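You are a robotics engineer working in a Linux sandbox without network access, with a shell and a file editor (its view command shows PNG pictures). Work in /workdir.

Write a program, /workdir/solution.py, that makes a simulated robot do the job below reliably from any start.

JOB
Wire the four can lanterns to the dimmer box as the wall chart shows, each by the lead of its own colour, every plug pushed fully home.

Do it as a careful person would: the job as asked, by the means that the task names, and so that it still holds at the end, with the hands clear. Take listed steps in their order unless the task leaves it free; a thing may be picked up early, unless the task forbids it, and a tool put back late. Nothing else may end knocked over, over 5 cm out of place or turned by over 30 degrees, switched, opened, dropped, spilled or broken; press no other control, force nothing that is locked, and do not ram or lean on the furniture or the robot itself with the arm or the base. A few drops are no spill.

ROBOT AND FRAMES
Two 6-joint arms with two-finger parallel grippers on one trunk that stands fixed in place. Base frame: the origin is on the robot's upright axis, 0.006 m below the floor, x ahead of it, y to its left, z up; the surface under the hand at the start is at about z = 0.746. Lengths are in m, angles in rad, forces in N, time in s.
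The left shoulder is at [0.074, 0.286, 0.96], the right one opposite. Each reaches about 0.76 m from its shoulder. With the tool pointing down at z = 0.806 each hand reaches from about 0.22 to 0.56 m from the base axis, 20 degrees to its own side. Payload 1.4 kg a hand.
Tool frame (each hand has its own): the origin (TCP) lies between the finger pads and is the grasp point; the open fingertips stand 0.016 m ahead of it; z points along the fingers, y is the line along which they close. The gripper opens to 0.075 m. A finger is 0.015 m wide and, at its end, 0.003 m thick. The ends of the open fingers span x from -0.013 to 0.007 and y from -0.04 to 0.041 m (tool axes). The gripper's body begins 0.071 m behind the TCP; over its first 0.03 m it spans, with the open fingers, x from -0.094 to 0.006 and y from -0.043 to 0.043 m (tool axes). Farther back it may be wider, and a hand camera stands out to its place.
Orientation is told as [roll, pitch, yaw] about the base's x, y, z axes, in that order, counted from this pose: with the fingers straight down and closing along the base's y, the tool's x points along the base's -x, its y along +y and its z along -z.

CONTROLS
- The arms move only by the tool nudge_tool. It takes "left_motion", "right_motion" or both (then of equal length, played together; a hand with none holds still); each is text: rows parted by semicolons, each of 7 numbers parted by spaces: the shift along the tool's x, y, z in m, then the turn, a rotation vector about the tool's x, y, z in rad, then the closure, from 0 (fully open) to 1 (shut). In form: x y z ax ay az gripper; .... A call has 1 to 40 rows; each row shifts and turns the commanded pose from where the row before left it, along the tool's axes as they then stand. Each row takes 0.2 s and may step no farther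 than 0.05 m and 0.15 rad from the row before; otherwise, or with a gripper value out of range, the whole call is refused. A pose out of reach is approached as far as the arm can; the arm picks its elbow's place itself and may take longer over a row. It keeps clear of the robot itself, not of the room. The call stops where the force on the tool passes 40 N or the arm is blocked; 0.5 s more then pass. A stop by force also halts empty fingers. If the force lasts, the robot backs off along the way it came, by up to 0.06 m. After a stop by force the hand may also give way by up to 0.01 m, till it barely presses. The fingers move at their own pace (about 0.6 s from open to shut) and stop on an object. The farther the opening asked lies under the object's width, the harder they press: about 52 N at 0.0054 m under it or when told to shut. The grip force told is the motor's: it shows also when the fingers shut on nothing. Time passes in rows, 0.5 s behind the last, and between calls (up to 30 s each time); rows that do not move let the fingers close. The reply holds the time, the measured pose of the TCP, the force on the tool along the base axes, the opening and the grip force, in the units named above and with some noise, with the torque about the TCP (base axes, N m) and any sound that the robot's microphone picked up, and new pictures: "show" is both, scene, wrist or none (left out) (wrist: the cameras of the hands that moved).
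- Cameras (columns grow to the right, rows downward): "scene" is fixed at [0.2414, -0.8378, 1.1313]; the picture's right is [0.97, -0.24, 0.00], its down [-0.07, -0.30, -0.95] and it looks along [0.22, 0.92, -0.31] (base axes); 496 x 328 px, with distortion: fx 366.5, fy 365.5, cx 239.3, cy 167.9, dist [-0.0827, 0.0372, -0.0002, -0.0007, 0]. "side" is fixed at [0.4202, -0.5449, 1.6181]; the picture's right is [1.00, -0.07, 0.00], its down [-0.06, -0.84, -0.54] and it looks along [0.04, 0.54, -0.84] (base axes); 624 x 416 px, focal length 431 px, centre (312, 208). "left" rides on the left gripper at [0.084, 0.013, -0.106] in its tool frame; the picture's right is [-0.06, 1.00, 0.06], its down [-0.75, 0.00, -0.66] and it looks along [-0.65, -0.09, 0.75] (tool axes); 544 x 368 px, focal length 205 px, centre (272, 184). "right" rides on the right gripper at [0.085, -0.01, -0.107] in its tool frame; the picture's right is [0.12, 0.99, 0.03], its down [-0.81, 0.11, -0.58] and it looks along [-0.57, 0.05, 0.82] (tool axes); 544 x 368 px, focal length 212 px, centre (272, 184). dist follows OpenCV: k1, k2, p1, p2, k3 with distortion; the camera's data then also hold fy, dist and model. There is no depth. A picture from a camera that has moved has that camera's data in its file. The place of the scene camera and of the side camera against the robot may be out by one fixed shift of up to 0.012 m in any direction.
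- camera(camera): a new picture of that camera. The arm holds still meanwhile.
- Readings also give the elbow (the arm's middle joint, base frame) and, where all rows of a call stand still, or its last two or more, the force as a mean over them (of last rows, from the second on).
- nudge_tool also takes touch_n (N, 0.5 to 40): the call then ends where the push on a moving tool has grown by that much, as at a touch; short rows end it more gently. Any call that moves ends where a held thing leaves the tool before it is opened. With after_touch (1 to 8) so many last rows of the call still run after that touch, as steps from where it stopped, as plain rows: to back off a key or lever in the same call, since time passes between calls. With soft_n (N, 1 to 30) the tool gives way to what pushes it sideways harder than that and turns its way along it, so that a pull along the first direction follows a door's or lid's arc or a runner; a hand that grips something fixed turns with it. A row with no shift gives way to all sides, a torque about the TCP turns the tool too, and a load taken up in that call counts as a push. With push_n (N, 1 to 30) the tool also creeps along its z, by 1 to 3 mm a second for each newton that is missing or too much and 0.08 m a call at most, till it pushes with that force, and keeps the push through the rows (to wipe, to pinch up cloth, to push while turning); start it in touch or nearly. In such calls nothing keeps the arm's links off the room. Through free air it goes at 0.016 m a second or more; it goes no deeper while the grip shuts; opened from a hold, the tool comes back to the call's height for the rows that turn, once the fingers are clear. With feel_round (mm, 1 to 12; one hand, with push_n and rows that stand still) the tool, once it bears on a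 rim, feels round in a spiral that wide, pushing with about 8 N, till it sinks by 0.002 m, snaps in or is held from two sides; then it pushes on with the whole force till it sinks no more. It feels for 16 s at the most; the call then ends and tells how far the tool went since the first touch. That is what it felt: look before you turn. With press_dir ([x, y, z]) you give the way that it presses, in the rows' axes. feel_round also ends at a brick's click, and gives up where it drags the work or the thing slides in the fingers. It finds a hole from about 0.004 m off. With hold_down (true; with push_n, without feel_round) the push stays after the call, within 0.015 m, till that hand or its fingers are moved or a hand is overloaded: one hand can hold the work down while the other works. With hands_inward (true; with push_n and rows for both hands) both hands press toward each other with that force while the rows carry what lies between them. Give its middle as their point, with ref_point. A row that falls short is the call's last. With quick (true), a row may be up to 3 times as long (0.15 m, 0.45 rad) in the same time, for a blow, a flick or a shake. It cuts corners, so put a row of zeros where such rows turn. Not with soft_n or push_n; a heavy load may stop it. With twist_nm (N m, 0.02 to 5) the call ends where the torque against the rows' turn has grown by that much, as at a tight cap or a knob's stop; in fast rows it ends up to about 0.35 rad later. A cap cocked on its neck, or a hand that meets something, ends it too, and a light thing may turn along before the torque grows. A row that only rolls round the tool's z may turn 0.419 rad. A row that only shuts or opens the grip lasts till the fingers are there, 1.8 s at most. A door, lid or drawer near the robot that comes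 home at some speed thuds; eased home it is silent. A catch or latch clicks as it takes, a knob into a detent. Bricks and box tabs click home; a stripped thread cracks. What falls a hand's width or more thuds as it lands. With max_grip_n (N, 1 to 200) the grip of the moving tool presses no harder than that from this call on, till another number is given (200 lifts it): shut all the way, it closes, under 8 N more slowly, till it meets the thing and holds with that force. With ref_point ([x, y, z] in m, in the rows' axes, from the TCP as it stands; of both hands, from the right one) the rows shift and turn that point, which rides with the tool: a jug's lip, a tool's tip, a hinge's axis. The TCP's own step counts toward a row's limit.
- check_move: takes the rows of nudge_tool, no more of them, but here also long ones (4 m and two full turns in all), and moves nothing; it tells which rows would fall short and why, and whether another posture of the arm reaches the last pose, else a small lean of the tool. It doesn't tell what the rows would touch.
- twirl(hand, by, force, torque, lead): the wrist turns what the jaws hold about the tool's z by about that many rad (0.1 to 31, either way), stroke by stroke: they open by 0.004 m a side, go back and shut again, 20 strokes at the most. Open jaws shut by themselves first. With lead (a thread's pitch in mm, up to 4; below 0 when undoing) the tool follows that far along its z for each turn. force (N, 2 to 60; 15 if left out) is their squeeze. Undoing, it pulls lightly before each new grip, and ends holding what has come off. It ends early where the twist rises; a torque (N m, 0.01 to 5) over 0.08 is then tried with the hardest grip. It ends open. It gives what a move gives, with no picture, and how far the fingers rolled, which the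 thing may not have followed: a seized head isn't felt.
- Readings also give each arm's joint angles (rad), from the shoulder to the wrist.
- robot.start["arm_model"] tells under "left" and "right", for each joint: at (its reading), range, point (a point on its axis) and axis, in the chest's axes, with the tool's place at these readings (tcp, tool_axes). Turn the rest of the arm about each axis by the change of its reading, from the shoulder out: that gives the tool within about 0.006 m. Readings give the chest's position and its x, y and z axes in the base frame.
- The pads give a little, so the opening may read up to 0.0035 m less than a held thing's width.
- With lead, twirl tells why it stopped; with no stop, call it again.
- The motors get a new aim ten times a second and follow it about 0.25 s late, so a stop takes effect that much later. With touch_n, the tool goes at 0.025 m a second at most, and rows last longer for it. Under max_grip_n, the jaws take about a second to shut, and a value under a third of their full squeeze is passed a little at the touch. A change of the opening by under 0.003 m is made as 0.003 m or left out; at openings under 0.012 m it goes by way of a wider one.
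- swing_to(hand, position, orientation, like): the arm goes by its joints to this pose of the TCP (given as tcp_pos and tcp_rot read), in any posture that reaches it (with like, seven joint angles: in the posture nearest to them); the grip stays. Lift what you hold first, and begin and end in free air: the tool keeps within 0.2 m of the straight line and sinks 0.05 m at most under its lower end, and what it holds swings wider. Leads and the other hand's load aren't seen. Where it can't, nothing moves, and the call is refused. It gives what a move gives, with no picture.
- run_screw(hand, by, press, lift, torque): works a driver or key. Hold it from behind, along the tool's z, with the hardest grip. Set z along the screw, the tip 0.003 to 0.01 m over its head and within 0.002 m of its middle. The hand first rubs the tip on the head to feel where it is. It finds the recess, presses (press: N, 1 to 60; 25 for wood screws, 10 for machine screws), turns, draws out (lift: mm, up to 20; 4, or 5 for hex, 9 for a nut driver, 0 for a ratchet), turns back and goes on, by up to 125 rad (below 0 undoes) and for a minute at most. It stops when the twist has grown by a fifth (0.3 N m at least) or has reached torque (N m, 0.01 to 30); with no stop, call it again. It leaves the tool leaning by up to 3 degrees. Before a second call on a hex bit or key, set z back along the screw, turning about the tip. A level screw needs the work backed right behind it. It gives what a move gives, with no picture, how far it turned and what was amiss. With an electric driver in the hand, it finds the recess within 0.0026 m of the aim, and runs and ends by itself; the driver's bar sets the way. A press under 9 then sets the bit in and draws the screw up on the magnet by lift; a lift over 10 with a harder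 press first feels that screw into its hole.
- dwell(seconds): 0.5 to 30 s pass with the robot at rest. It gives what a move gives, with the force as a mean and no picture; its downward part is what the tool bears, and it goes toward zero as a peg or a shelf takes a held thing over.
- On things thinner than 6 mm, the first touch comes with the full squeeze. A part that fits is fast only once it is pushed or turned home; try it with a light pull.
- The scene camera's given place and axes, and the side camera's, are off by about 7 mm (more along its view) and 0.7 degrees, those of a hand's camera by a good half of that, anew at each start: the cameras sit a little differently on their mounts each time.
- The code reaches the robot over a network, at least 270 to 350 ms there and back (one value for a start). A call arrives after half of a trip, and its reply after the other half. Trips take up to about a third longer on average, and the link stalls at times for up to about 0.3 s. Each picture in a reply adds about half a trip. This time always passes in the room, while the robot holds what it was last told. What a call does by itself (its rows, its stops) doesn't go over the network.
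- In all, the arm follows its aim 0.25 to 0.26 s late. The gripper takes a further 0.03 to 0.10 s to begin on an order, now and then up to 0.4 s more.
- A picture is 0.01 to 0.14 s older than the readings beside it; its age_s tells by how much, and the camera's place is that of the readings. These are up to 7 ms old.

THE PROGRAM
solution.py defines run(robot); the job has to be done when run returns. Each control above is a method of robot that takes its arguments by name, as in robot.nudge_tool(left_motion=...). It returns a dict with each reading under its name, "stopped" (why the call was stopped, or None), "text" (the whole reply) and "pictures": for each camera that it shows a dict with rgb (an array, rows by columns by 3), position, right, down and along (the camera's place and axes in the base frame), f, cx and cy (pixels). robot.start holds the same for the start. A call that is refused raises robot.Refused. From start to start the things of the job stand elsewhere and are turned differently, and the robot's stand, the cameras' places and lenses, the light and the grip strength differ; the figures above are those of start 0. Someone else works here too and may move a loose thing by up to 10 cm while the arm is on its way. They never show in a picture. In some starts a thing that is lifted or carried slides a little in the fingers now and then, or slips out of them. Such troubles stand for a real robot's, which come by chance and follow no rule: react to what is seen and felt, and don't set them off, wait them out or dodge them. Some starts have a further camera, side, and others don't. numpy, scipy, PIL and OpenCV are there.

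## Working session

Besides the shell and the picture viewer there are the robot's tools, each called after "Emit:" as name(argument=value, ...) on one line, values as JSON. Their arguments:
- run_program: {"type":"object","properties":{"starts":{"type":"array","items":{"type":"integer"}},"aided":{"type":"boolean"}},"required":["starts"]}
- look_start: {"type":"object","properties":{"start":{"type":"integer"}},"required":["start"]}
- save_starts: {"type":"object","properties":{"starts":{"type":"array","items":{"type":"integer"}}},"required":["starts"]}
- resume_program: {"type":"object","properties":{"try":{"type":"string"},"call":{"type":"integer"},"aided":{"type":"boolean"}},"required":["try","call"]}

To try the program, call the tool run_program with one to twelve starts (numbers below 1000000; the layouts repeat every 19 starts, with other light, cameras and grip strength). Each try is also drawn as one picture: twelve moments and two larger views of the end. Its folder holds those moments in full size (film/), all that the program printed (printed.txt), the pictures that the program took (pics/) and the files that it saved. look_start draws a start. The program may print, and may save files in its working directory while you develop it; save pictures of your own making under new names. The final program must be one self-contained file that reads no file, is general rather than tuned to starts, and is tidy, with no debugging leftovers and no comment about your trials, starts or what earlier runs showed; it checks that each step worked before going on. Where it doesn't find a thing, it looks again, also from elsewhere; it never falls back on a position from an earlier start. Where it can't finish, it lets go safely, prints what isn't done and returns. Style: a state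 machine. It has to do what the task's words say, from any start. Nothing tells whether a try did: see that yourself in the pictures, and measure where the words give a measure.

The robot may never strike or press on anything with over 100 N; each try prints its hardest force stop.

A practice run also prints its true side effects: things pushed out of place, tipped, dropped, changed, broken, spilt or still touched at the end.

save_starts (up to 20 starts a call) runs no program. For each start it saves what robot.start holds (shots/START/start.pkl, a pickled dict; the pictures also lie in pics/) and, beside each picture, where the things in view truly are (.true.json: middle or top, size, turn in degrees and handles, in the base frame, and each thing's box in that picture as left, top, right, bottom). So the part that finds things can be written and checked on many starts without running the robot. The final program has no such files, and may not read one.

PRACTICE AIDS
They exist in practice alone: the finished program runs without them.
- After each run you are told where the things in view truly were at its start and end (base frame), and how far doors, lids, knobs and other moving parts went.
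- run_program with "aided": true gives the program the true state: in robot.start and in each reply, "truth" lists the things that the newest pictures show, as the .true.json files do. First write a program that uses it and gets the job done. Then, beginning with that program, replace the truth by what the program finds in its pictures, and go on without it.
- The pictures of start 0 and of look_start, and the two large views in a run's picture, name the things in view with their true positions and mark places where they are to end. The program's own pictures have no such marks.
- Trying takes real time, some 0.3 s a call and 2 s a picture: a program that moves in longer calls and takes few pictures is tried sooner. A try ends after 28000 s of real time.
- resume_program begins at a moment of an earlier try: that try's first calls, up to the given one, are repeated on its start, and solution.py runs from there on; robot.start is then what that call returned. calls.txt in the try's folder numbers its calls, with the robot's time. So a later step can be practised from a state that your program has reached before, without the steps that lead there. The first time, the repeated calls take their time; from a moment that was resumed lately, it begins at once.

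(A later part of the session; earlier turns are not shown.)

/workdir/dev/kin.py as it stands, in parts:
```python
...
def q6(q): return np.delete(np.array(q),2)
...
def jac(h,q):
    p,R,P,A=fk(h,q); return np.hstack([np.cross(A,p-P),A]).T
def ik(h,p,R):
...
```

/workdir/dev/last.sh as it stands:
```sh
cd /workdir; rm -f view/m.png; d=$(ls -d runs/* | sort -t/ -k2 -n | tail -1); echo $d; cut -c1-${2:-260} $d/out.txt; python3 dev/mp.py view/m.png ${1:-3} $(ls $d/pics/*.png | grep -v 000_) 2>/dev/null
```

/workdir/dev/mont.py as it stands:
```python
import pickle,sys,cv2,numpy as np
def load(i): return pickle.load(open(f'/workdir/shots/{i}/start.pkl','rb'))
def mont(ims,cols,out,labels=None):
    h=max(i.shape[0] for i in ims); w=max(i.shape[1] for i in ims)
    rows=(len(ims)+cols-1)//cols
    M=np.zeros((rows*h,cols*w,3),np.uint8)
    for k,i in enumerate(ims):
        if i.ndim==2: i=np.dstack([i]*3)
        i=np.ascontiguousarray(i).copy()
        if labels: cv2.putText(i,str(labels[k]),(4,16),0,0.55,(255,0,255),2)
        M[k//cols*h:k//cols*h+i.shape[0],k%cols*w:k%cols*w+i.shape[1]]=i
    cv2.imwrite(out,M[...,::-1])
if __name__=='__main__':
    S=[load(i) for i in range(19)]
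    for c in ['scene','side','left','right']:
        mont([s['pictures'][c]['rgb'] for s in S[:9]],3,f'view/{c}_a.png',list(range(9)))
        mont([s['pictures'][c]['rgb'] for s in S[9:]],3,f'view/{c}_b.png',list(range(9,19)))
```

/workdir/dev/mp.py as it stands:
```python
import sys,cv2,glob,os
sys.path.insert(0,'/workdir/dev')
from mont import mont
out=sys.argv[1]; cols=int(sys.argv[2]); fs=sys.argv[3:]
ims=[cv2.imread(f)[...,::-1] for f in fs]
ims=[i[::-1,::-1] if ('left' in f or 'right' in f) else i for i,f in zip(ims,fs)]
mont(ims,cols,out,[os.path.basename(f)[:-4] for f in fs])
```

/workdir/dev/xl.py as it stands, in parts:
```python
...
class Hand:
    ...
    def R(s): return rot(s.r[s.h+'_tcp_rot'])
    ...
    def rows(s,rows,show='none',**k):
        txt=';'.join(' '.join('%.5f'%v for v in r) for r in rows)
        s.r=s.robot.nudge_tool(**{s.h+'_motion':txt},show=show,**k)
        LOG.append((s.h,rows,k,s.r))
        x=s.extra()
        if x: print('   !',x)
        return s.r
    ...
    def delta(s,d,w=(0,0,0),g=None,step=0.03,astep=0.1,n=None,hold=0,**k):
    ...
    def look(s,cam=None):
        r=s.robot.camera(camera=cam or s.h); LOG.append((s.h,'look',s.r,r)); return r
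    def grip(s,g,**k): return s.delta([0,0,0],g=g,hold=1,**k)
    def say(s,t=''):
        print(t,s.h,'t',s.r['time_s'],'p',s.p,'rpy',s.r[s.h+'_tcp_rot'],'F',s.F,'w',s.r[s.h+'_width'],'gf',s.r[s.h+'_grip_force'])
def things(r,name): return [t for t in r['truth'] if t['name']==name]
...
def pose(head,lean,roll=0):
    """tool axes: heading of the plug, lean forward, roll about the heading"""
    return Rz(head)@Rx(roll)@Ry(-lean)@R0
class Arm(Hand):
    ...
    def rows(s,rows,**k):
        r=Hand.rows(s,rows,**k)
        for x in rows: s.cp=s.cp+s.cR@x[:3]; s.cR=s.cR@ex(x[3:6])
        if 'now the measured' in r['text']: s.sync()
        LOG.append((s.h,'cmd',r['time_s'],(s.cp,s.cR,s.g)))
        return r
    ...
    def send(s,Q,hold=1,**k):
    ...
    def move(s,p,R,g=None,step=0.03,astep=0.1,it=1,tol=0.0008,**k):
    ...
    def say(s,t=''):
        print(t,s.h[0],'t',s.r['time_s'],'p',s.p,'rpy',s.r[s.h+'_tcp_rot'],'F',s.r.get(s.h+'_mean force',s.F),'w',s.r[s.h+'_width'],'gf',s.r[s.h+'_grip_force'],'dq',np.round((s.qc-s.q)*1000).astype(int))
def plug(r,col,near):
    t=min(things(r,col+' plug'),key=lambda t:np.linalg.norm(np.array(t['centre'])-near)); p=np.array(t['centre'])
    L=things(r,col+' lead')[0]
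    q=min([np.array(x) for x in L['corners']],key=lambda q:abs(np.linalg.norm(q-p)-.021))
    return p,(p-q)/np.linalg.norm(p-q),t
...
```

Emit:
run_program(starts=[11], aided=true)

```text
start 11: the program ran to its end; ended at 90 s after 71 calls; force stops 0; side effects: blue lead b is still touched; picture: runs/010_start11/film.png
truly, at the start (base frame, m): green lead middle [0.288, 0.159, 0.748]; green plug middle [0.405, 0.346, 0.751], turned -137.0 degrees; green plug middle [0.22, -0.054, 0.751], turned -100.0 degrees; red lead middle [0.313, -0.053, 0.748]; red plug middle [0.359, 0.172, 0.751], turned -40.0 degrees; red plug middle [0.268, -0.279, 0.751], turned -55.0 degrees; blue lead middle [0.398, 0.051, 0.748]; blue plug middle [0.448, 0.271, 0.751], turned -100.0 degrees; blue plug middle [0.388, -0.155, 0.751], turned -102.0 degrees; yellow lead middle [0.43, -0.126, 0.748]; yellow plug middle [0.435, 0.104, 0.751], turned -112.0 degrees; yellow plug middle [0.425, -0.356, 0.751], turned -105.0 degrees; green can lantern middle [0.503, -0.148, 0.83], turned -99.0 degrees; dimmer box middle [0.517, 0.018, 0.784], turned -96.0 degrees; blue can lantern middle [0.501, -0.279, 0.83], turned -46.0 degrees; red can lantern middle [0.504, 0.323, 0.83], turned -117.0 degrees
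truly, at the end (base frame, m): green lead middle [0.288, 0.159, 0.748]; green plug middle [0.22, -0.054, 0.751], turned -100.0 degrees; red lead middle [0.313, -0.053, 0.748]; red plug middle [0.268, -0.279, 0.751], turned -55.0 degrees; blue lead middle [0.386, 0.03, 0.751]; blue plug middle [0.438, -0.142, 0.764], turned 17.0 degrees; yellow lead middle [0.43, -0.126, 0.748]; yellow plug middle [0.425, -0.356, 0.751], turned -105.0 degrees; green can lantern middle [0.503, -0.148, 0.83], turned -99.0 degrees; dimmer box middle [0.517, 0.018, 0.784], turned -96.0 degrees; blue can lantern middle [0.501, -0.279, 0.83], turned -46.0 degrees; yellow can lantern middle [0.595, 0.229, 0.83], turned -126.0 degrees; red can lantern middle [0.504, 0.323, 0.83], turned -117.0 degrees
```

```bash
bash /workdir/dev/last.sh; cd /workdir; ls runs/010*/pics/*.png | xargs -n1 basename | tr '\n' ' '
```

```text
runs/010_start11
 r t 9.7 p [ 0.3781 -0.1478  0.79  ] rpy [-0.024, -0.85, -0.801] F [ 0.7 -0.7  2.3] w 0.0335 gf 0.1 dq [  7  13  16   2 -11 -12]
 r t 12.0 p [ 0.3815 -0.1449  0.7721] rpy [0.007, -0.85, -0.82] F [0.54, 0.46, 2.16] w 0.0335 gf 0.1 dq [  4  14  14  -9 -11  -8]
 r t 13.6 p [ 0.3802 -0.1462  0.7665] rpy [-0.002, -0.85, -0.817] F [-0.11, -0.74, 2.0] w 0.0335 gf 0.1 dq [  2  12  14 -17 -11   7]
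 r t 15.2 p [ 0.3808 -0.1463  0.7623] rpy [0.005, -0.85, -0.824] F [0.07, 0.14, 2.17] w 0.0335 gf 0.2 dq [  1  16  12 -14 -11   5]
 r t 16.9 p [ 0.3806 -0.1462  0.7595] rpy [0.009, -0.85, -0.826] F [0.06, 0.19, 1.95] w 0.0335 gf 0.0 dq [  0  18   9 -10 -11   4]
 r t 18.5 p [ 0.3807 -0.1465  0.7592] rpy [0.007, -0.85, -0.827] F [-1.31, -1.38, 5.04] w 0.0335 gf 0.0 dq [ -1  25   9 -23 -11   0]
 r t 20.1 p [ 0.3812 -0.1468  0.7588] rpy [0.0, -0.852, -0.813] F [-2.36, 0.23, 7.36] w 0.0335 gf 0.6 dq [  0  34   7 -24 -12   2]
 r t 21.6 p [ 0.3811 -0.147   0.7587] rpy [-0.006, -0.853, -0.808] F [-2.29, 0.1, 7.25] w 0.0111 gf 54.9 dq [ -1  32  10 -28 -14   3]
 r t 29.4 p [ 0.4003 -0.0795  0.8   ] rpy [0.003, -0.85, -0.002] F [ 2.2  4.1 -2.4] w 0.0111 gf 54.3 dq [ -7 -27  13 -19 -16 -14]
   plug in tool [-0.0011  0.0005  0.0119] [-0.66   -0.0003  0.7513] 90 81.0 [ 0.41  -0.079  0.793]
 l t 34.3 p [0.3289 0.071  0.8989] rpy [-0.004, -0.895, -1.448] F [ 2.6 -2.  -0.9] w 0.0751 gf 0.1 dq [ -9 -17  14  11 -23 -13]
 l t 37.7 p [0.3268 0.0686 0.9698] rpy [-0.016, -1.002, -1.442] F [ 2.8 -1.1  0.3] w 0.0751 gf 0.0 dq [  4 -14  12  17 -16 -17]
 l t 41.5 p [0.4014 0.0221 0.861 ] rpy [0.004, -0.695, -1.447] F [-0.9  0.  -2.9] w 0.0751 gf 0.1 dq [ -6 -14 -13  10  13 -13]
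   ! ['left hand out of reach, approached as far as the arm can: row 2 (row 2: the arm would meet the other arm; short by 0.007 m and 0.017 rad)']
   ! ['left hand out of reach, approached as far as the arm can: row 1 (row 1: the arm would meet the other arm; short by 0.028 m and 0.087 rad)']
   tip rel [-31.8   0.9  -4. ] 89 [0.503, -0.148, 0.83] -99.0 0
   ! ['right hand out of reach, approached as far as the arm can: row 1 (row 1: the arm would meet the other arm; short by 0.01 m and 0.035 rad)']
 r t 49.5 p [ 0.4232 -0.1461  0.7952] rpy [0.004, -0.871, -0.194] F [-3.1 -1.1  1.1] w 0.0111 gf 55.2 dq [ -63   80 -107  -22  -72  -81]
   tip rel [ -3.7 -10.8   7. ] 91 [0.503, -0.148, 0.83] -99.0 0
   ! ['right hand out of reach, approached as far as the arm can: row 2 (row 2: the arm would meet the other arm; short by 0.004 m and 0.017 rad)']
 r t 53.6 p [ 0.4212 -0.1437  0.7961] rpy [-0.002, -0.869, -0.176] F [-3.2 -0.5  1.5] w 0.0111 gf 54.4 dq [ -54  113 -137   -7  -82  -83]
   tip rel [-6.1 -8.1  8. ] 91 [0.503, -0.148, 0.83] -99.0 0
 r t 58.1 p [ 0.4235 -0.1414  0.7902] rpy [-0.002, -0.862, -0.176] F [-3.9 -0.9  1.3] w 0.0111 gf 54.8 dq [ -51  111 -141    1  -82  -81]
   tip rel [-4.4 -5.9  2. ] 91 [0.503, -0.148, 0.83] -99.0 0
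 r t 60.7 p [ 0.4265 -0.1399  0.7915] rpy [0.001, -0.866, -0.178] F [-3.74, -1.12, 1.88] w 0.0111 gf 55.0 dq [ -55  113 -141    1  -86  -83]
   tip rel [-1.8 -3.4  4. ] 91 [0.503, -0.148, 0.83] -99.0 0
 r t 62.8 p [ 0.4275 -0.1406  0.7899] rpy [-0.002, -0.86, -0.169] F [-4.72, -1.27, 1.97] w 0.0111 gf 55.5 dq [ -54  114 -148    6  -79  -78]
   tip rel [-0.6 -4.2  2. ] 91 [0.503, -0.148, 0.83] -99.0 0
 r t 65.0 p [ 0.4275 -0.1407  0.7887] rpy [-0.005, -0.853, -0.161] F [-6.36, -1.18, 1.98] w 0.0111 gf 55.0 dq [ -56  117 -156    5  -74  -77]
   tip rel [-0.8 -3.3  0. ] 90 [0.503, -0.148, 0.83] -99.0 0
 r t 67.1 p [ 0.4281 -0.1405  0.7868] rpy [-0.011, -0.841, -0.152] F [-6.94, -1.1, 2.43] w 0.0111 gf 54.4 dq [ -57  116 -156   -6  -68  -77]
   tip rel [-0.8 -3.3 -2. ] 89 [0.503, -0.148, 0.83] -99.0 0
 r t 69.2 p [ 0.4281 -0.1405  0.7849] rpy [-0.017, -0.831, -0.141] F [-8.08, -1.22, 2.96] w 0.0111 gf 55.2 dq [ -59  116 -161  -10  -63  -75]
   tip rel [-0.8 -3.3 -4. ] 89 [0.503, -0.148, 0.83] -99.0 0
 r t 71.3 p [ 0.4282 -0.1406  0.7842] rpy [-0.019, -0.826, -0.136] F [-8.84, -0.97, 2.95] w 0.0111 gf 54.4 dq [ -62  119 -169  -10  -61  -76]
   tip rel [-0.8 -3.3 -4. ] 88 [0.503, -0.148, 0.83] -99.0 0
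 r t 73.4 p [ 0.4284 -0.1404  0.7824] rpy [-0.026, -0.813, -0.126] F [-9.26, -0.85, 3.14] w 0.0111 gf 55.5 dq [ -64  119 -168  -23  -55  -76]
   tip rel [-0.8 -3.3 -6. ] 88 [0.503, -0.148, 0.83] -99.0 0
 r t 75.5 p [ 0.4288 -0.1405  0.7801] rpy [-0.032, -0.803, -0.115] F [-10.05, -0.82, 3.49] w 0.0111 gf 54.7 dq [ -65  116 -172  -25  -50  -73]
   tip rel [-0.8 -3.3 -9. ] 87 [0.503, -0.148, 0.83] -99.0 0
 r t 77.8 p [ 0.429  -0.1409  0.7792] rpy [-0.033, -0.792, -0.11] F [-10.73, -0.5, 3.51] w 0.0111 gf 55.1 dq [ -64  119 -176  -33  -43  -73]
   tip rel [ -0.8  -3.3 -10. ] 87 [0.503, -0.148, 0.83] -99.0 0
 r t 79.9 p [ 0.4293 -0.1411  0.7769] rpy [-0.037, -0.78, -0.101] F [-11.12, -0.27, 3.87] w 0.0111 gf 54.9 dq [ -65  117 -179  -38  -35  -71]
   tip rel [ -0.8  -3.3 -12. ] 86 [0.503, -0.148, 0.83] -99.0 0
 r t 82.1 p [ 0.4293 -0.1412  0.7763] rpy [-0.04, -0.773, -0.096] F [-12.0, -0.25, 4.19] w 0.0111 gf 54.9 dq [ -67  120 -185  -43  -34  -72]
   tip rel [ -0.8  -3.3 -13. ] 85 [0.503, -0.148, 0.83] -99.0 0
 r t 84.2 p [ 0.4296 -0.1415  0.775 ] rpy [-0.044, -0.761, -0.089] F [-12.95, -0.04, 4.13] w 0.0111 gf 55.2 dq [ -68  121 -187  -53  -28  -71]
   tip rel [ -0.8  -3.3 -15. ] 85 [0.503, -0.148, 0.83] -99.0 0
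 r t 86.3 p [ 0.4297 -0.1418  0.7731] rpy [-0.044, -0.751, -0.083] F [-12.97, -0.12, 4.34] w 0.0111 gf 54.1 dq [ -68  120 -193  -53  -20  -69]
   tip rel [ -0.8  -3.3 -17. ] 84 [0.503, -0.148, 0.83] -99.0 0
 r t 88.3 p [ 0.4299 -0.1422  0.7724] rpy [-0.047, -0.738, -0.077] F [-13.92, 0.37, 4.58] w 0.0111 gf 55.4 dq [ -68  123 -194  -66  -13  -69]
   tip rel [ -0.6  -4.2 -18. ] 83 [0.503, -0.148, 0.83] -99.0 0
000_left.png 000_right.png 000_scene.png 000_side.png 016_right.png 017_scene.png 023_right.png 027_left.png 030_left.png 034_left.png 039_left.png 042_left.png 046_left.png 050_left.png 051_right.png 053_left.png 055_left.png 058_left.png 060_left.png 063_left.png 065_left.png 067_left.png 070_left.png 072_left.png 074_left.png 077_left.png 079_left.png 081_left.png 084_left.png 085_right.png 
```

```bash
cd /workdir; cd runs/010_start11/pics; python3 /workdir/dev/mp.py /workdir/view/m.png 3 016_right.png 017_scene.png 027_left.png 030_left.png 034_left.png 051_right.png
```

```text
(no output)
```

View /workdir/view/m.png

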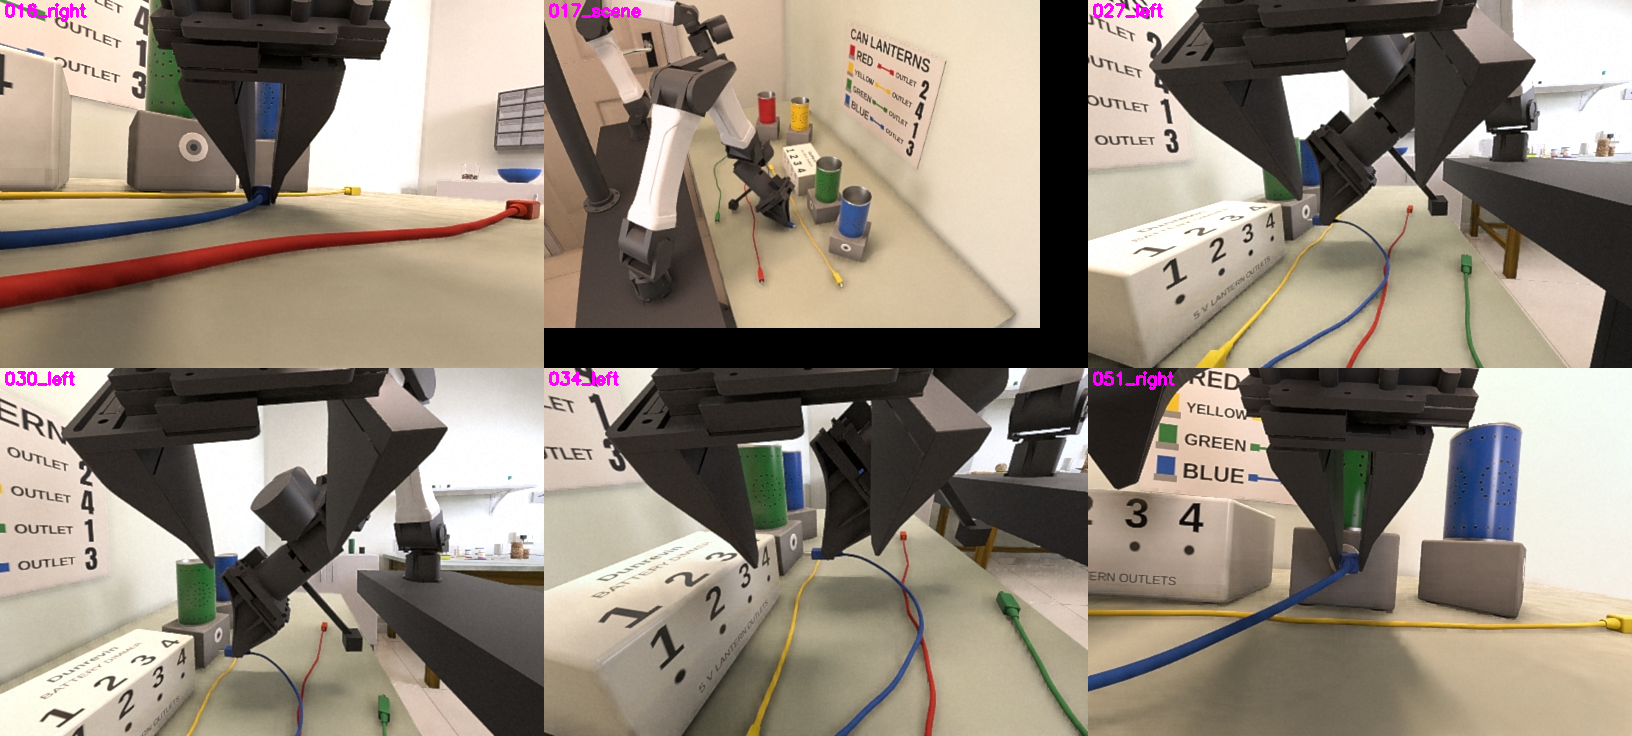

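```bash
cd /workdir; cat > /tmp/a.py <<'E'
import sys; sys.path.insert(0,'dev')
from xl import *
np.set_printoptions(precision=2,suppress=True,linewidth=200)
h='right'
for run,n in (('009',14),('010',14)):
    L=pickle.load(open(f'runs/{run}_start11/log.pkl','rb'))
    D=[];T=[];W=[]
    for a,b in zip(L,L[1:]):
        if b[0]==h and isinstance(b[1],str) and b[1]=='cmd':
            r=a[3];q=q6(r['right_joint angles']);qc=ik(h,*b[3][:2]);w=np.r_[r.get('right_mean force',r['right_wrist_force']),r['right_moment']]
            D.append(qc-q);T.append(-jac(h,q).T@w);W.append(w)
    D=np.array(D)[-n:];T=np.array(T)[-n:]
    print([ (round(np.polyfit(D[:,j],T[:,j],1)[0],1),round(np.corrcoef(D[:,j],T[:,j])[0,1],2)) for j in range(6)].__repr__().replace('np.float64',''))
    print(W[-n],W[-1],T[-1]-T[0],D[-1]-D[0],-jac(h,q)[:3].T@(W[-1]-W[-n])[:3])
    for K in ([80,80,80,10,10,10],[80,80,80,20,10,10],[80,80,80,5,5,5]):
        print(K,-np.linalg.solve(jac(h,q).T,K*(D[-1]-D[3])),W[-1]-W[-n+3])
E
python3 /tmp/a.py; sed -n 26,34p runs/010_start11/calls.txt | tr '\n' ';'
```

```text
[((37.3), (0.73)), ((47.5), (0.92)), ((64.3), (0.96)), ((17.3), (0.96)), ((10.1), (0.46)), ((7.7), (0.73))]
[-3.65 -0.09 -0.84  0.   -0.27 -0.04] [-14.35  -3.12   7.6    0.15  -0.58  -0.11] [-0.31  1.97 -1.63 -1.52 -0.2   0.03] [-0.01  0.05 -0.03 -0.08 -0.    0.  ] [-0.42  1.63 -1.98 -1.84 -0.16  0.22]
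[80, 80, 80, 10, 10, 10] [-11.34  -3.82   6.84   0.62  -1.4    0.32] [-8.36 -2.13  7.21  0.12 -0.31  0.02]
[80, 80, 80, 20, 10, 10] [-10.52  -2.62   9.11   0.23  -0.36  -0.02] [-8.36 -2.13  7.21  0.12 -0.31  0.02]
[80, 80, 80, 5, 5, 5] [-11.73  -4.45   5.7    0.86  -1.9    0.51] [-8.36 -2.13  7.21  0.12 -0.31  0.02]
[((132.7), (0.97)), ((-36.3), (-0.89)), ((48.6), (0.99)), ((17.6), (0.98)), ((9.9), (0.99)), ((-4.9), (-0.67))]
[-3.74 -1.12  1.88 -0.06  0.01 -0.08] [-13.92   0.37   4.58   0.    -0.09  -0.07] [-2.15 -0.43 -2.64 -1.41  0.72 -0.07] [-0.01  0.01 -0.05 -0.07  0.07  0.01] [-2.16 -0.48 -2.68 -1.43  0.67 -0.01]
[80, 80, 80, 10, 10, 10] [-12.27  -5.88   3.41   1.28  -1.46   1.04] [-6.98  1.47  2.15  0.01  0.02  0.  ]
[80, 80, 80, 20, 10, 10] [-11.58  -4.42   5.78   0.87  -0.37   0.61] [-6.98  1.47  2.15  0.01  0.02  0.  ]
[80, 80, 80, 5, 5, 5] [-12.9   -6.11   2.22   1.25  -2.15   1.03] [-6.98  1.47  2.15  0.01  0.02  0.  ]
26 40.2 s nudge_tool;27 41.5 s nudge_tool;28 41.8 s camera;29 43.4 s nudge_tool;30 44.6 s nudge_tool;31 45.7 s nudge_tool;32 46.0 s camera;33 47.2 s nudge_tool;34 49.5 s nudge_tool;
```

```bash
cd /workdir; grep -E " (29|30)\.[0-9] s" runs/010_start11/calls.txt; cp runs/010_start11/log.pkl dev/resume.pkl
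cat >> dev/xl.py <<'E'
K=np.array([80,80,80,20,10,10.])
def force_q(H,q,F): return jac(H.h,q)[:3].T@F/K
E
cat > solution.py <<'E'
import sys; sys.path.insert(0,'/workdir/dev')
from xl import *
@quiet
def run(robot):
    H=Arm(robot,'right'); L=Arm(robot,'left'); H.b*=0.7; ln=0.85
    hd=np.radians(-9); ax=np.array([np.cos(hd),np.sin(hd),0]); u=np.array([-ax[1],ax[0],0])
    S=np.array([.503,-.148,.745+0.037])-ax*0.0415
    def rel():
        r=L.look(); p,a,t=plug(r,'blue',H.p); l=things(r,'green can lantern')[0]
        e=p+ax*0.023-S; print('   tip rel',np.round(1000*np.array([e@ax,e@u,e[2]]),1),t['tilt'],l['centre'],l['yaw'],l['tilt']); return e
    H.move([0.40,-0.13,0.79],pose(hd,ln))
    L.move([0.41,0.0,0.85],pose(-1.4,0.7),it=1)
    for i in range(3):
        e=rel()
        H.move(H.p-e-ax*0.003,pose(hd,ln),it=2,step=0.005); H.say()
    e=rel(); H.look()
    p0=H.p-e; R=H.R
    for F in (2,4,6,8,10,12,14,17,20,23,26):
        d=max((H.p-p0)@ax,-0.001)
        q=ik('right',p0+ax*(d+0.001),R)
        H.send([q+force_q(H,q,ax*F)],hold=2); H.say(F); rel()
    H.look()
E
```

```text
18 29.4 s nudge_tool
19 29.7 s camera
```

Emit:
resume_program(try="010_start11", call=19, aided=true)

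```text
start 11: the program ran to its end; ended at 68 s after 36 calls; force stops 0; side effects: lantern green tipped; blue lead b is still touched; picture: runs/011_start11/film.png
truly, at the start (base frame, m): green lead middle [0.288, 0.159, 0.748]; green plug middle [0.405, 0.346, 0.751], turned -137.0 degrees; green plug middle [0.22, -0.054, 0.751], turned -100.0 degrees; red lead middle [0.313, -0.053, 0.748]; red plug middle [0.359, 0.172, 0.751], turned -40.0 degrees; red plug middle [0.268, -0.279, 0.751], turned -55.0 degrees; blue lead middle [0.398, 0.051, 0.748]; blue plug middle [0.448, 0.271, 0.751], turned -100.0 degrees; blue plug middle [0.388, -0.155, 0.751], turned -102.0 degrees; yellow lead middle [0.43, -0.126, 0.748]; yellow plug middle [0.435, 0.104, 0.751], turned -112.0 degrees; yellow plug middle [0.425, -0.356, 0.751], turned -105.0 degrees; green can lantern middle [0.503, -0.148, 0.83], turned -99.0 degrees; dimmer box middle [0.517, 0.018, 0.784], turned -96.0 degrees; blue can lantern middle [0.501, -0.279, 0.83], turned -46.0 degrees; red can lantern middle [0.504, 0.323, 0.83], turned -117.0 degrees
truly, at the end (base frame, m): green lead middle [0.288, 0.159, 0.748]; green plug middle [0.22, -0.054, 0.751], turned -100.0 degrees; red lead middle [0.313, -0.053, 0.748]; red plug middle [0.359, 0.172, 0.751], turned -40.0 degrees; red plug middle [0.268, -0.279, 0.751], turned -55.0 degrees; blue lead middle [0.52, -0.098, 0.799]; blue plug middle [0.411, 0.077, 0.751], turned -6.0 degrees; blue plug middle [0.685, -0.206, 0.903], turned 180.0 degrees; yellow lead middle [0.431, -0.128, 0.748]; yellow plug middle [0.437, 0.101, 0.751], turned -94.0 degrees; yellow plug middle [0.425, -0.358, 0.751], turned -100.0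 degrees; dimmer box middle [0.517, 0.018, 0.784], turned -96.0 degrees; green can lantern middle [0.645, -0.188, 0.787], turned -99.0 degrees; blue can lantern middle [0.501, -0.279, 0.83], turned -46.0 degrees; yellow can lantern middle [0.595, 0.229, 0.83], turned -126.0 degrees; red can lantern middle [0.504, 0.323, 0.83], turned -117.0 degrees
```

```bash
bash /workdir/dev/last.sh
```

```text
runs/011_start11
   tip rel [-31.7  -0.   -4. ] 89 [0.503, -0.148, 0.83] -99.0 0
 r t 38.5 p [ 0.4254 -0.1351  0.7893] rpy [0.002, -0.848, -0.153] F [-2.1 -1.8  2.6] w 0.0111 gf 55.2 dq [  5  16 -12 -20  15 -10]
   tip rel [-2.3 -0.4  1. ] 90 [0.503, -0.148, 0.83] -99.0 0
 r t 41.5 p [ 0.4247 -0.1339  0.7883] rpy [0.005, -0.853, -0.164] F [-1.8 -1.9  1.7] w 0.0111 gf 55.0 dq [  7  14 -14  16  14   8]
   tip rel [-3.4  0.4  0. ] 90 [0.503, -0.148, 0.83] -99.0 0
 r t 44.4 p [ 0.4235 -0.1345  0.7872] rpy [-0.007, -0.847, -0.148] F [-2.7 -3.1  1.4] w 0.0111 gf 54.9 dq [  4  13 -18  15 -10  -9]
   tip rel [-4.2 -0.8 -1. ] 90 [0.503, -0.148, 0.83] -99.0 0
2 r t 46.9 p [ 0.4278 -0.1349  0.7899] rpy [0.003, -0.855, -0.164] F [-2.42, -0.82, 1.34] w 0.0111 gf 55.3 dq [ -6   3 -14  -8   8  -8]
   tip rel [-1.6  1.7  2. ] 90 [0.503, -0.148, 0.83] -99.0 0
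4 r t 48.8 p [ 0.4293 -0.1363  0.7907] rpy [-0.002, -0.856, -0.165] F [-3.8, -1.1, -0.61] w 0.0111 gf 54.7 dq [-10   2 -20 -28  19  -9]
   tip rel [0.6 1.  2. ] 90 [0.503, -0.148, 0.83] -100.0 0
6 r t 50.8 p [ 0.4298 -0.1365  0.7909] rpy [-0.005, -0.854, -0.164] F [-6.28, -1.71, -0.16] w 0.0111 gf 54.6 dq [-18   1 -28 -50  31 -12]
   tip rel [0.6 1.  2. ] 90 [0.503, -0.148, 0.83] -100.0 0
8 r t 52.7 p [ 0.4306 -0.1373  0.7911] rpy [-0.005, -0.854, -0.164] F [-6.35, 0.76, -0.17] w 0.0111 gf 55.1 dq [-22  -1 -37 -63  47 -10]
   tip rel [0.7 0.  2. ] 90 [0.503, -0.148, 0.83] -100.0 0
10 r t 54.6 p [ 0.432  -0.1377  0.7922] rpy [-0.003, -0.855, -0.169] F [-9.52, 0.11, -0.51] w 0.0111 gf 54.9 dq [-26  -1 -43 -83  60 -12]
   tip rel [1.7 0.2 3. ] 90 [0.504, -0.148, 0.83] -100.0 1
12 r t 56.5 p [ 0.4345 -0.1404  0.793 ] rpy [-0.005, -0.857, -0.173] F [-10.31, -0.34, -0.14] w 0.0111 gf 55.4 dq [-26  -2 -51 -98  72 -10]
   tip rel [ 4.1 -2.5  4. ] 90 [0.506, -0.15, 0.831] -98.0 1
14 r t 58.4 p [ 0.4463 -0.1447  0.7989] rpy [0.01, -0.876, -0.209] F [-8.14, -0.92, -0.78] w 0.0111 gf 54.6 dq [ -15   -3  -42 -113   76  -13]
   tip rel [16.8 -5.5 10. ] 91 [0.521, -0.154, 0.834] -96.0 6
17 r t 60.3 p [ 0.4642 -0.1489  0.8051] rpy [0.007, -0.904, -0.22] F [-9.64, -0.36, 0.12] w 0.0111 gf 55.0 dq [ -22   -5  -49 -124   71   -7]
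   tip rel [35.2 -6.7 17. ] 93 [0.543, -0.159, 0.836] -97.0 12
20 r t 62.3 p [ 0.5198 -0.1563  0.8399] rpy [0.164, -1.051, -0.424] F [-4.68, -0.6, -1.34] w 0.0111 gf 54.9 dq [ -7  -8 -22 -27  20  -8]
   tip rel [93.7 -5.5 55. ] 102 [0.6, -0.175, 0.837] -98.0 35
23 r t 64.4 p [ 0.5932 -0.178   0.8795] rpy [0.314, -1.145, -0.607] F [-4.46, -1.03, 1.15] w 0.0111 gf 55.6 dq [ -2  20 -17   3 -15 -12]
   tip rel [169.4 -16.8  96. ] 108 [0.645, -0.188, 0.787] -99.0 90
26 r t 66.6 p [ 0.6741 -0.2032  0.9033] rpy [0.393, -1.196, -0.686] F [-4.82, -1.34, 1.1] w 0.0111 gf 55.2 dq [  0  21 -20  17 -10 -10]
   tip rel [253.3 -28.8 121. ] 111 [0.645, -0.188, 0.787] -99.0 90
```

```bash
cd /workdir; grep -E " (44)\.[0-9] s" runs/011_start11/calls.txt; cp runs/011_start11/log.pkl dev/resume.pkl
cat > solution.py <<'E'
import sys; sys.path.insert(0,'/workdir/dev')
from xl import *
@quiet
def run(robot):
    H=Arm(robot,'right'); L=Arm(robot,'left'); H.b*=0.7; ln=0.85
    hd=np.radians(-9); ax=np.array([np.cos(hd),np.sin(hd),0]); u=np.array([-ax[1],ax[0],0])
    S=np.array([.503,-.148,.745+0.037])-ax*0.0415
    def rel():
        r=L.look(); p,a,t=plug(r,'blue',H.p); l=things(r,'green can lantern')[0]
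        e=p+ax*0.023-S; print('   tip rel',np.round(1000*np.array([e@ax,e@u,e[2]]),1),t['tilt'],l['centre'],l['yaw'],l['tilt']); return e
    H.say(); rel()
    r=H.rows([[0]*6+[1]]*3,push_n=7,feel_round=4,press_dir=list(H.R.T@ax)); H.say(); rel(); H.look()
    r=H.rows([[0]*6+[1]]*10,push_n=8,press_dir=list(H.R.T@ax)); H.say(); rel(); H.look()
E
```

```text
30 44.4 s nudge_tool
31 44.8 s camera
```

Emit:
resume_program(try="011_start11", call=30, aided=true)

```text
start 11: the program ran to its end; ended at 67 s after 7 calls; force stops 0; side effects: blue lead b is still touched; lantern green is still touched; picture: runs/012_start11/film.png
truly, at the start (base frame, m): green lead middle [0.288, 0.159, 0.748]; green plug middle [0.405, 0.346, 0.751], turned -137.0 degrees; green plug middle [0.22, -0.054, 0.751], turned -100.0 degrees; red lead middle [0.313, -0.053, 0.748]; red plug middle [0.359, 0.172, 0.751], turned -40.0 degrees; red plug middle [0.268, -0.279, 0.751], turned -55.0 degrees; blue lead middle [0.398, 0.051, 0.748]; blue plug middle [0.448, 0.271, 0.751], turned -100.0 degrees; blue plug middle [0.388, -0.155, 0.751], turned -102.0 degrees; yellow lead middle [0.43, -0.126, 0.748]; yellow plug middle [0.435, 0.104, 0.751], turned -112.0 degrees; yellow plug middle [0.425, -0.356, 0.751], turned -105.0 degrees; green can lantern middle [0.503, -0.148, 0.83], turned -99.0 degrees; dimmer box middle [0.517, 0.018, 0.784], turned -96.0 degrees; blue can lantern middle [0.501, -0.279, 0.83], turned -46.0 degrees; red can lantern middle [0.504, 0.323, 0.83], turned -117.0 degrees
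truly, at the end (base frame, m): green lead middle [0.288, 0.159, 0.748]; green plug middle [0.22, -0.054, 0.751], turned -100.0 degrees; red lead middle [0.313, -0.053, 0.748]; red plug middle [0.359, 0.172, 0.751], turned -40.0 degrees; red plug middle [0.268, -0.279, 0.751], turned -55.0 degrees; blue lead middle [0.406, 0.05, 0.759]; blue plug middle [0.491, -0.107, 0.789], turned 7.0 degrees; yellow lead middle [0.43, -0.126, 0.748]; yellow plug middle [0.435, 0.104, 0.751], turned -112.0 degrees; yellow plug middle [0.425, -0.356, 0.751], turned -105.0 degrees; green can lantern middle [0.539, -0.149, 0.831], turned -126.0 degrees; dimmer box middle [0.517, 0.018, 0.784], turned -96.0 degrees; blue can lantern middle [0.501, -0.279, 0.83], turned -46.0 degrees; yellow can lantern middle [0.595, 0.229, 0.83], turned -126.0 degrees; red can lantern middle [0.504, 0.323, 0.83], turned -117.0 degrees
```

```bash
bash /workdir/dev/last.sh 3 600
```

```text
runs/012_start11
 r t 44.4 p [ 0.4236 -0.1346  0.7872] rpy [-0.007, -0.846, -0.148] F [-2.4 -2.5  2. ] w 0.0111 gf 55.0 dq [  5  13 -18  13  -9  -9]
   tip rel [-4.2 -0.8 -1. ] 90 [0.503, -0.148, 0.83] -99.0 0
   ! ['the right tool went since the first touch: [0.0459, 0.0195, 0.0155]', 'stopped in row 3 (right hand): it sank and bears again, or is held from two sides; the commanded pose is now the measured one']
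 r t 62.5 p [ 0.4752 -0.1134  0.7964] rpy [-0.023, -0.722, -0.063] F [-9.34, -0.84, 1.55] w 0.0111 gf 55.1 dq [0 0 0 0 0 0]
   tip rel [40.3 31.6  6. ] 83 [0.535, -0.149, 0.83] -123.0 0
 r t 66.3 p [ 0.4831 -0.1085  0.7975] rpy [-0.018, -0.698, -0.045] F [-7.54, -1.11, 2.14] w 0.0111 gf 54.9 dq [  9 -25  63 -50  31  16]
   tip rel [46.2 38.6  7. ] 81 [0.539, -0.149, 0.831] -126.0 2
```

```bash
cd /workdir; 
cat > solution.py <<'E'
import sys; sys.path.insert(0,'/workdir/dev')
from xl import *
@quiet
def run(robot):
    t0=time.time()
    H=Arm(robot,'right'); L=Arm(robot,'left'); H.b*=0.7; ln=0.85
    hd=np.radians(-9); ax=np.array([np.cos(hd),np.sin(hd),0]); u=np.array([-ax[1],ax[0],0])
    S=np.array([.503,-.148,.745+0.0355])-ax*0.0415
    def rel():
        r=H.r; p,a,t=plug(r,'blue',H.p); l=things(r,'green can lantern')[0]
        e=p+ax*0.023-S; print('   tip rel',np.round(1000*np.array([e@ax,e@u,e[2]]),1),t['tilt'],l['centre'],l['yaw'],l['tilt'],round(time.time()-t0,1)); return e
    L.look(); H.delta([0,0,0]); H.say(); e=rel()
    p0=H.p-e; R=pose(hd,ln)
    for F in (1,2,3,4,5,6,7,8,9,10,11):
        d=np.clip((H.p-p0)@ax,-0.001,0.01)
        q=ik('right',p0+ax*(d+0.001),R)
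        H.send([q+force_q(H,q,ax*F)],hold=2); H.say(F); rel()
    H.look(); L.look()
E
```

```text
(no output)
```

Emit:
resume_program(try="011_start11", call=30, aided=true)

```text
start 11: the program ran to its end; ended at 63 s after 15 calls; force stops 0; side effects: blue lead b is still touched; picture: runs/013_start11/film.png
truly, at the start (base frame, m): green lead middle [0.288, 0.159, 0.748]; green plug middle [0.405, 0.346, 0.751], turned -137.0 degrees; green plug middle [0.22, -0.054, 0.751], turned -100.0 degrees; red lead middle [0.313, -0.053, 0.748]; red plug middle [0.359, 0.172, 0.751], turned -40.0 degrees; red plug middle [0.268, -0.279, 0.751], turned -55.0 degrees; blue lead middle [0.398, 0.051, 0.748]; blue plug middle [0.448, 0.271, 0.751], turned -100.0 degrees; blue plug middle [0.388, -0.155, 0.751], turned -102.0 degrees; yellow lead middle [0.43, -0.126, 0.748]; yellow plug middle [0.435, 0.104, 0.751], turned -112.0 degrees; yellow plug middle [0.425, -0.356, 0.751], turned -105.0 degrees; green can lantern middle [0.503, -0.148, 0.83], turned -99.0 degrees; dimmer box middle [0.517, 0.018, 0.784], turned -96.0 degrees; blue can lantern middle [0.501, -0.279, 0.83], turned -46.0 degrees; red can lantern middle [0.504, 0.323, 0.83], turned -117.0 degrees
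truly, at the end (base frame, m): green lead middle [0.288, 0.159, 0.748]; green plug middle [0.22, -0.054, 0.751], turned -100.0 degrees; red lead middle [0.313, -0.053, 0.748]; red plug middle [0.268, -0.279, 0.751], turned -55.0 degrees; blue lead middle [0.395, 0.045, 0.755]; blue plug middle [0.441, -0.139, 0.784], turned 80.0 degrees; yellow lead middle [0.43, -0.126, 0.748]; yellow plug middle [0.425, -0.356, 0.751], turned -105.0 degrees; green can lantern middle [0.503, -0.149, 0.83], turned -99.0 degrees; dimmer box middle [0.517, 0.018, 0.784], turned -96.0 degrees; blue can lantern middle [0.501, -0.279, 0.83], turned -46.0 degrees; yellow can lantern middle [0.595, 0.229, 0.83], turned -126.0 degrees; red can lantern middle [0.504, 0.323, 0.83], turned -117.0 degrees
```

```bash
bash /workdir/dev/last.sh 3 600
```

```text
runs/013_start11
 r t 46.0 p [ 0.4236 -0.1347  0.7872] rpy [-0.007, -0.846, -0.148] F [-2.97, -2.16, 1.79] w 0.0111 gf 55.3 dq [  5  13 -18  13  -9  -8]
   tip rel [-4.2 -0.8  0.5] 90 [0.503, -0.148, 0.83] -99.0 0 1.8
1 r t 47.5 p [ 0.4257 -0.1361  0.7881] rpy [-0.004, -0.85, -0.157] F [-2.91, -0.9, 1.02] w 0.0111 gf 55.1 dq [ -4   9 -12 -12   3  -2]
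   tip rel [-3.4  0.4  1.5] 90 [0.503, -0.148, 0.83] -99.0 0 3.5
2 r t 49.0 p [ 0.427  -0.1372  0.7887] rpy [-0.002, -0.851, -0.164] F [-2.84, -0.98, 1.2] w 0.0111 gf 55.0 dq [ -3   8 -13 -22  10  -4]
   tip rel [-2.3 -0.4  1.5] 90 [0.503, -0.148, 0.83] -99.0 0 5.2
3 r t 50.4 p [ 0.4289 -0.1372  0.7904] rpy [0.003, -0.862, -0.171] F [-4.02, -1.77, 1.52] w 0.0111 gf 55.4 dq [ -7   8 -20 -18  11  -4]
   tip rel [-0.3 -0.1  3.5] 91 [0.503, -0.148, 0.83] -99.0 0 7.0
4 r t 51.8 p [ 0.4292 -0.1374  0.7905] rpy [0.002, -0.86, -0.171] F [-5.38, -0.91, 0.79] w 0.0111 gf 54.6 dq [-12  10 -27 -30  16  -7]
   tip rel [-0.3 -0.1  3.5] 90 [0.503, -0.148, 0.83] -99.0 0 8.3
5 r t 53.3 p [ 0.4295 -0.1375  0.7904] rpy [0.002, -0.86, -0.171] F [-6.47, -0.72, 0.64] w 0.0111 gf 54.7 dq [-15   8 -31 -37  24  -7]
   tip rel [-0.3 -0.1  3.5] 90 [0.503, -0.148, 0.83] -99.0 0 9.7
6 r t 54.8 p [ 0.4297 -0.1376  0.7905] rpy [0.002, -0.86, -0.173] F [-6.99, -0.63, 0.69] w 0.0111 gf 54.7 dq [-18   7 -34 -46  29  -9]
   tip rel [-0.3 -0.1  3.5] 90 [0.503, -0.148, 0.83] -99.0 0 11.3
7 r t 56.2 p [ 0.4302 -0.1375  0.7908] rpy [-0.001, -0.859, -0.169] F [-7.85, -1.13, 0.45] w 0.0111 gf 54.8 dq [-20   5 -35 -57  37  -7]
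   tip rel [0.7 0.  3.5] 90 [0.503, -0.148, 0.83] -99.0 0 13.2
8 r t 57.6 p [ 0.4307 -0.1377  0.7909] rpy [-0.006, -0.857, -0.168] F [-7.93, 0.46, 1.01] w 0.0111 gf 55.2 dq [-24   3 -35 -74  41 -10]
   tip rel [0.7 0.  3.5] 90 [0.503, -0.148, 0.83] -99.0 0 14.8
9 r t 59.0 p [ 0.431  -0.1378  0.7911] rpy [-0.005, -0.859, -0.169] F [-8.65, 0.6, 0.51] w 0.0111 gf 54.8 dq [-27   3 -41 -78  47 -10]
   tip rel [0.7 0.  3.5] 90 [0.503, -0.148, 0.83] -99.0 0 16.7
10 r t 60.5 p [ 0.4316 -0.1383  0.7908] rpy [-0.003, -0.858, -0.171] F [-10.04, 1.1, 1.27] w 0.0111 gf 55.1 dq [-28   0 -45 -84  57  -9]
   tip rel [1.7 0.2 3.5] 90 [0.503, -0.148, 0.83] -99.0 0 18.5
11 r t 62.0 p [ 0.4321 -0.1387  0.7912] rpy [-0.007, -0.855, -0.171] F [-10.95, -0.22, 0.76] w 0.0111 gf 54.5 dq [ -31    0  -45 -102   62  -12]
   tip rel [ 1.9 -0.8  3.5] 90 [0.503, -0.149, 0.83] -99.0 0 20.7
```

```bash
cd /workdir; 
cat > solution.py <<'E'
import sys; sys.path.insert(0,'/workdir/dev')
from xl import *
@quiet
def run(robot):
    t0=time.time()
    H=Arm(robot,'right'); L=Arm(robot,'left'); H.b*=0.7; ln=0.8
    L.move([0.28,0.35,0.98],pose(0,0.3))
    def st(t=''):
        H.say(t); l=things(H.r,'blue can lantern'); l=l and l[0]; print('   ',l and (l['centre'],l['yaw'],l['tilt'],l['foot_top_z']),round(time.time()-t0))
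    C=np.array([.501,-.279,.915-0.025]); hd=0.45; ax=np.array([np.cos(hd),np.sin(hd),0])
    H.move(C-ax*0.07+[0,0,0.08],pose(hd,ln),it=2,g=0); st(); H.look()
    H.move(C-ax*0.03+[0,0,0.035],pose(hd,ln),it=2,step=0.01); st(); H.look()
    H.move(C,pose(hd,ln),it=2,step=0.005); st(); H.look()
    H.grip(1,max_grip_n=30); H.grip(1); st('grip'); H.look()
    for F in (4,8,10,12):
        H.bias=force_q(H,H.q,np.array([0,0,F]))
        q=ik('right',C+[0,0,0.01],pose(hd,ln)); H.send([q+H.bias],hold=3); st(F)
    H.bias=force_q(H,H.q,np.array([0,0,10]))
    H.move(C+[0,0,0.03],pose(hd,ln),step=0.005,hold=3); st('up')
    H.move(C+[0,0,0.02],pose(hd,ln),step=0.005,hold=3); st('dn'); H.look('scene')
    H.move(C+[0,-0.09,0.02],pose(hd-0.95,ln),step=0.01,astep=0.06,hold=3); st('mv')
    H.bias=force_q(H,H.q,np.array([0,0,10]))
    H.move(C+[0,-0.09,0.0],pose(hd-0.95,ln),step=0.004,hold=3); st('dn')
    H.bias*=0; H.send([H.q],hold=3); st('rest')
    H.grip(0,max_grip_n=200); st('open'); H.look()
    H.move(H.p-H.R[:,2]*0.09,H.R,step=0.01); st(); H.look()
E
```

```text
(no output)
```

Emit:
run_program(starts=[11], aided=true)

```text
start 11: the program ran to its end; ended at 47 s after 27 calls; force stops 0; side effects: none; picture: runs/014_start11/film.png
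truly, at the start (base frame, m): green lead middle [0.288, 0.159, 0.748]; green plug middle [0.405, 0.346, 0.751], turned -137.0 degrees; green plug middle [0.22, -0.054, 0.751], turned -100.0 degrees; red lead middle [0.313, -0.053, 0.748]; red plug middle [0.359, 0.172, 0.751], turned -40.0 degrees; red plug middle [0.268, -0.279, 0.751], turned -55.0 degrees; blue lead middle [0.398, 0.051, 0.748]; blue plug middle [0.448, 0.271, 0.751], turned -100.0 degrees; blue plug middle [0.388, -0.155, 0.751], turned -102.0 degrees; yellow lead middle [0.43, -0.126, 0.748]; yellow plug middle [0.435, 0.104, 0.751], turned -112.0 degrees; yellow plug middle [0.425, -0.356, 0.751], turned -105.0 degrees; green can lantern middle [0.503, -0.148, 0.83], turned -99.0 degrees; dimmer box middle [0.517, 0.018, 0.784], turned -96.0 degrees; blue can lantern middle [0.501, -0.279, 0.83], turned -46.0 degrees; red can lantern middle [0.504, 0.323, 0.83], turned -117.0 degrees
truly, at the end (base frame, m): green lead middle [0.288, 0.159, 0.748]; green plug middle [0.405, 0.346, 0.751], turned -137.0 degrees; green plug middle [0.22, -0.054, 0.751], turned -100.0 degrees; red lead middle [0.313, -0.053, 0.748]; red plug middle [0.359, 0.172, 0.751], turned -40.0 degrees; red plug middle [0.268, -0.279, 0.751], turned -55.0 degrees; blue lead middle [0.398, 0.051, 0.748]; blue plug middle [0.448, 0.271, 0.751], turned -100.0 degrees; blue plug middle [0.388, -0.155, 0.751], turned -102.0 degrees; yellow lead middle [0.429, -0.126, 0.748]; yellow plug middle [0.435, 0.104, 0.751], turned 105.0 degrees; yellow plug middle [0.424, -0.356, 0.751], turned 122.0 degrees; blue can lantern middle [0.486, -0.364, 0.83], turned -102.0 degrees; green can lantern middle [0.503, -0.148, 0.83],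 turned -99.0 degrees; red can lantern middle [0.504, 0.323, 0.83], turned -117.0 degrees; yellow can lantern middle [0.595, 0.229, 0.83], turned -126.0 degrees
```

```bash
bash /workdir/dev/last.sh 4 600
```

```text
runs/014_start11
 r t 6.9 p [ 0.4386 -0.3083  0.9702] rpy [0.0, -0.805, 0.461] F [2.5 0.4 1.2] w 0.0751 gf 0.0 dq [ -6 -13  13 -17 -13  -9]
    ([0.501, -0.279, 0.83], -46.0, 0, [0.745, 0.915]) 3
 r t 10.9 p [ 0.4746 -0.2915  0.9254] rpy [0.0, -0.801, 0.45] F [ 1.8 -1.4  1.9] w 0.0751 gf 0.0 dq [  4 -13  13 -24 -11   9]
    ([0.501, -0.279, 0.83], -46.0, 0, [0.745, 0.915]) 5
 r t 15.6 p [ 0.5016 -0.2794  0.8897] rpy [-0.005, -0.806, 0.454] F [-4.4 -0.2  0.5] w 0.0751 gf 0.1 dq [  8  17 -23  -8  13  12]
    ([0.501, -0.279, 0.83], -46.0, 0, [0.745, 0.915]) 7
grip r t 19.4 p [ 0.5015 -0.2776  0.8896] rpy [0.0, -0.805, 0.45] F [-4.83, -0.99, 0.44] w 0.0626 gf 28.4 dq [  4  16 -22  -9  12   6]
    ([0.501, -0.278, 0.83], -46.0, 0, [0.745, 0.915]) 10
4 r t 21.5 p [ 0.5001 -0.2784  0.8918] rpy [0.009, -0.798, 0.445] F [0.58, 0.11, -6.59] w 0.0624 gf 26.9 dq [  1 -35 -34   1  -8  -2]
    ([0.5, -0.279, 0.83], -47.0, 0, [0.745, 0.915]) 12
8 r t 23.2 p [ 0.4999 -0.278   0.8927] rpy [0.012, -0.794, 0.443] F [0.96, 0.35, -9.44] w 0.0621 gf 25.8 dq [  0 -56 -45 -35 -22  -2]
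    ([0.5, -0.279, 0.83], -47.0, 1, [0.745, 0.916]) 14
10 r t 24.8 p [ 0.4999 -0.2776  0.8931] rpy [0.012, -0.794, 0.443] F [1.17, -0.23, -10.93] w 0.0621 gf 26.0 dq [ -2 -65 -53 -48 -29  -3]
    ([0.5, -0.279, 0.83], -47.0, 1, [0.745, 0.916]) 15
12 r t 26.4 p [ 0.4978 -0.2785  0.8934] rpy [0.019, -0.786, 0.436] F [0.93, 0.05, -11.81] w 0.0621 gf 26.0 dq [  1 -72 -60 -76 -34  -3]
    ([0.497, -0.278, 0.83], -47.0, 0, [0.745, 0.915]) 17
up r t 29.1 p [ 0.4854 -0.2774  0.9029] rpy [0.054, -0.732, 0.417] F [-0.63, -0.1, -13.44] w 0.0621 gf 26.6 dq [  1 -78 -70 -99 -29  -1]
    ([0.483, -0.277, 0.839], -48.0, 1, [0.753, 0.924]) 20
dn r t 31.3 p [ 0.489  -0.2783  0.9041] rpy [0.042, -0.75, 0.423] F [6.07, -0.85, -9.28] w 0.0621 gf 26.9 dq [   2  -77  -29 -137  -24    0]
    ([0.488, -0.277, 0.84], -48.0, 1, [0.755, 0.926]) 23
mv r t 36.3 p [ 0.4869 -0.3579  0.9013] rpy [0.021, -0.731, -0.475] F [-6.97, 0.63, -10.8] w 0.0621 gf 26.8 dq [  -8  -25  -75 -102   34    9]
    ([0.485, -0.356, 0.838], -100.0, 0, [0.753, 0.923]) 30
dn r t 39.0 p [ 0.4893 -0.3649  0.8925] rpy [-0.007, -0.745, -0.482] F [-1.05, 0.89, -3.72] w 0.0621 gf 27.3 dq [  -7  -16  -20 -161   54    8]
    ([0.487, -0.364, 0.83], -101.0, 1, [0.745, 0.916]) 33
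rest r t 40.8 p [ 0.4879 -0.3637  0.8915] rpy [-0.009, -0.737, -0.478] F [-1.01, -0.42, -1.87] w 0.0621 gf 26.6 dq [-2  0  0 -8  2  0]
    ([0.487, -0.364, 0.83], -102.0, 1, [0.745, 0.916]) 35
open r t 42.7 p [ 0.488  -0.3632  0.8914] rpy [-0.009, -0.737, -0.476] F [-0.18, -0.24, -0.26] w 0.0751 gf 0.1 dq [-3  0  0 -8  3  0]
    ([0.486, -0.364, 0.83], -102.0, 0, [0.745, 0.915]) 37
 r t 46.0 p [ 0.4367 -0.3351  0.9586] rpy [-0.004, -0.74, -0.475] F [ 1.1 -0.1 -1.3] w 0.0751 gf 0.1 dq [  9 -15  -8  18  17  13]
    ([0.486, -0.364, 0.83], -102.0, 0, [0.745, 0.915]) 39
```

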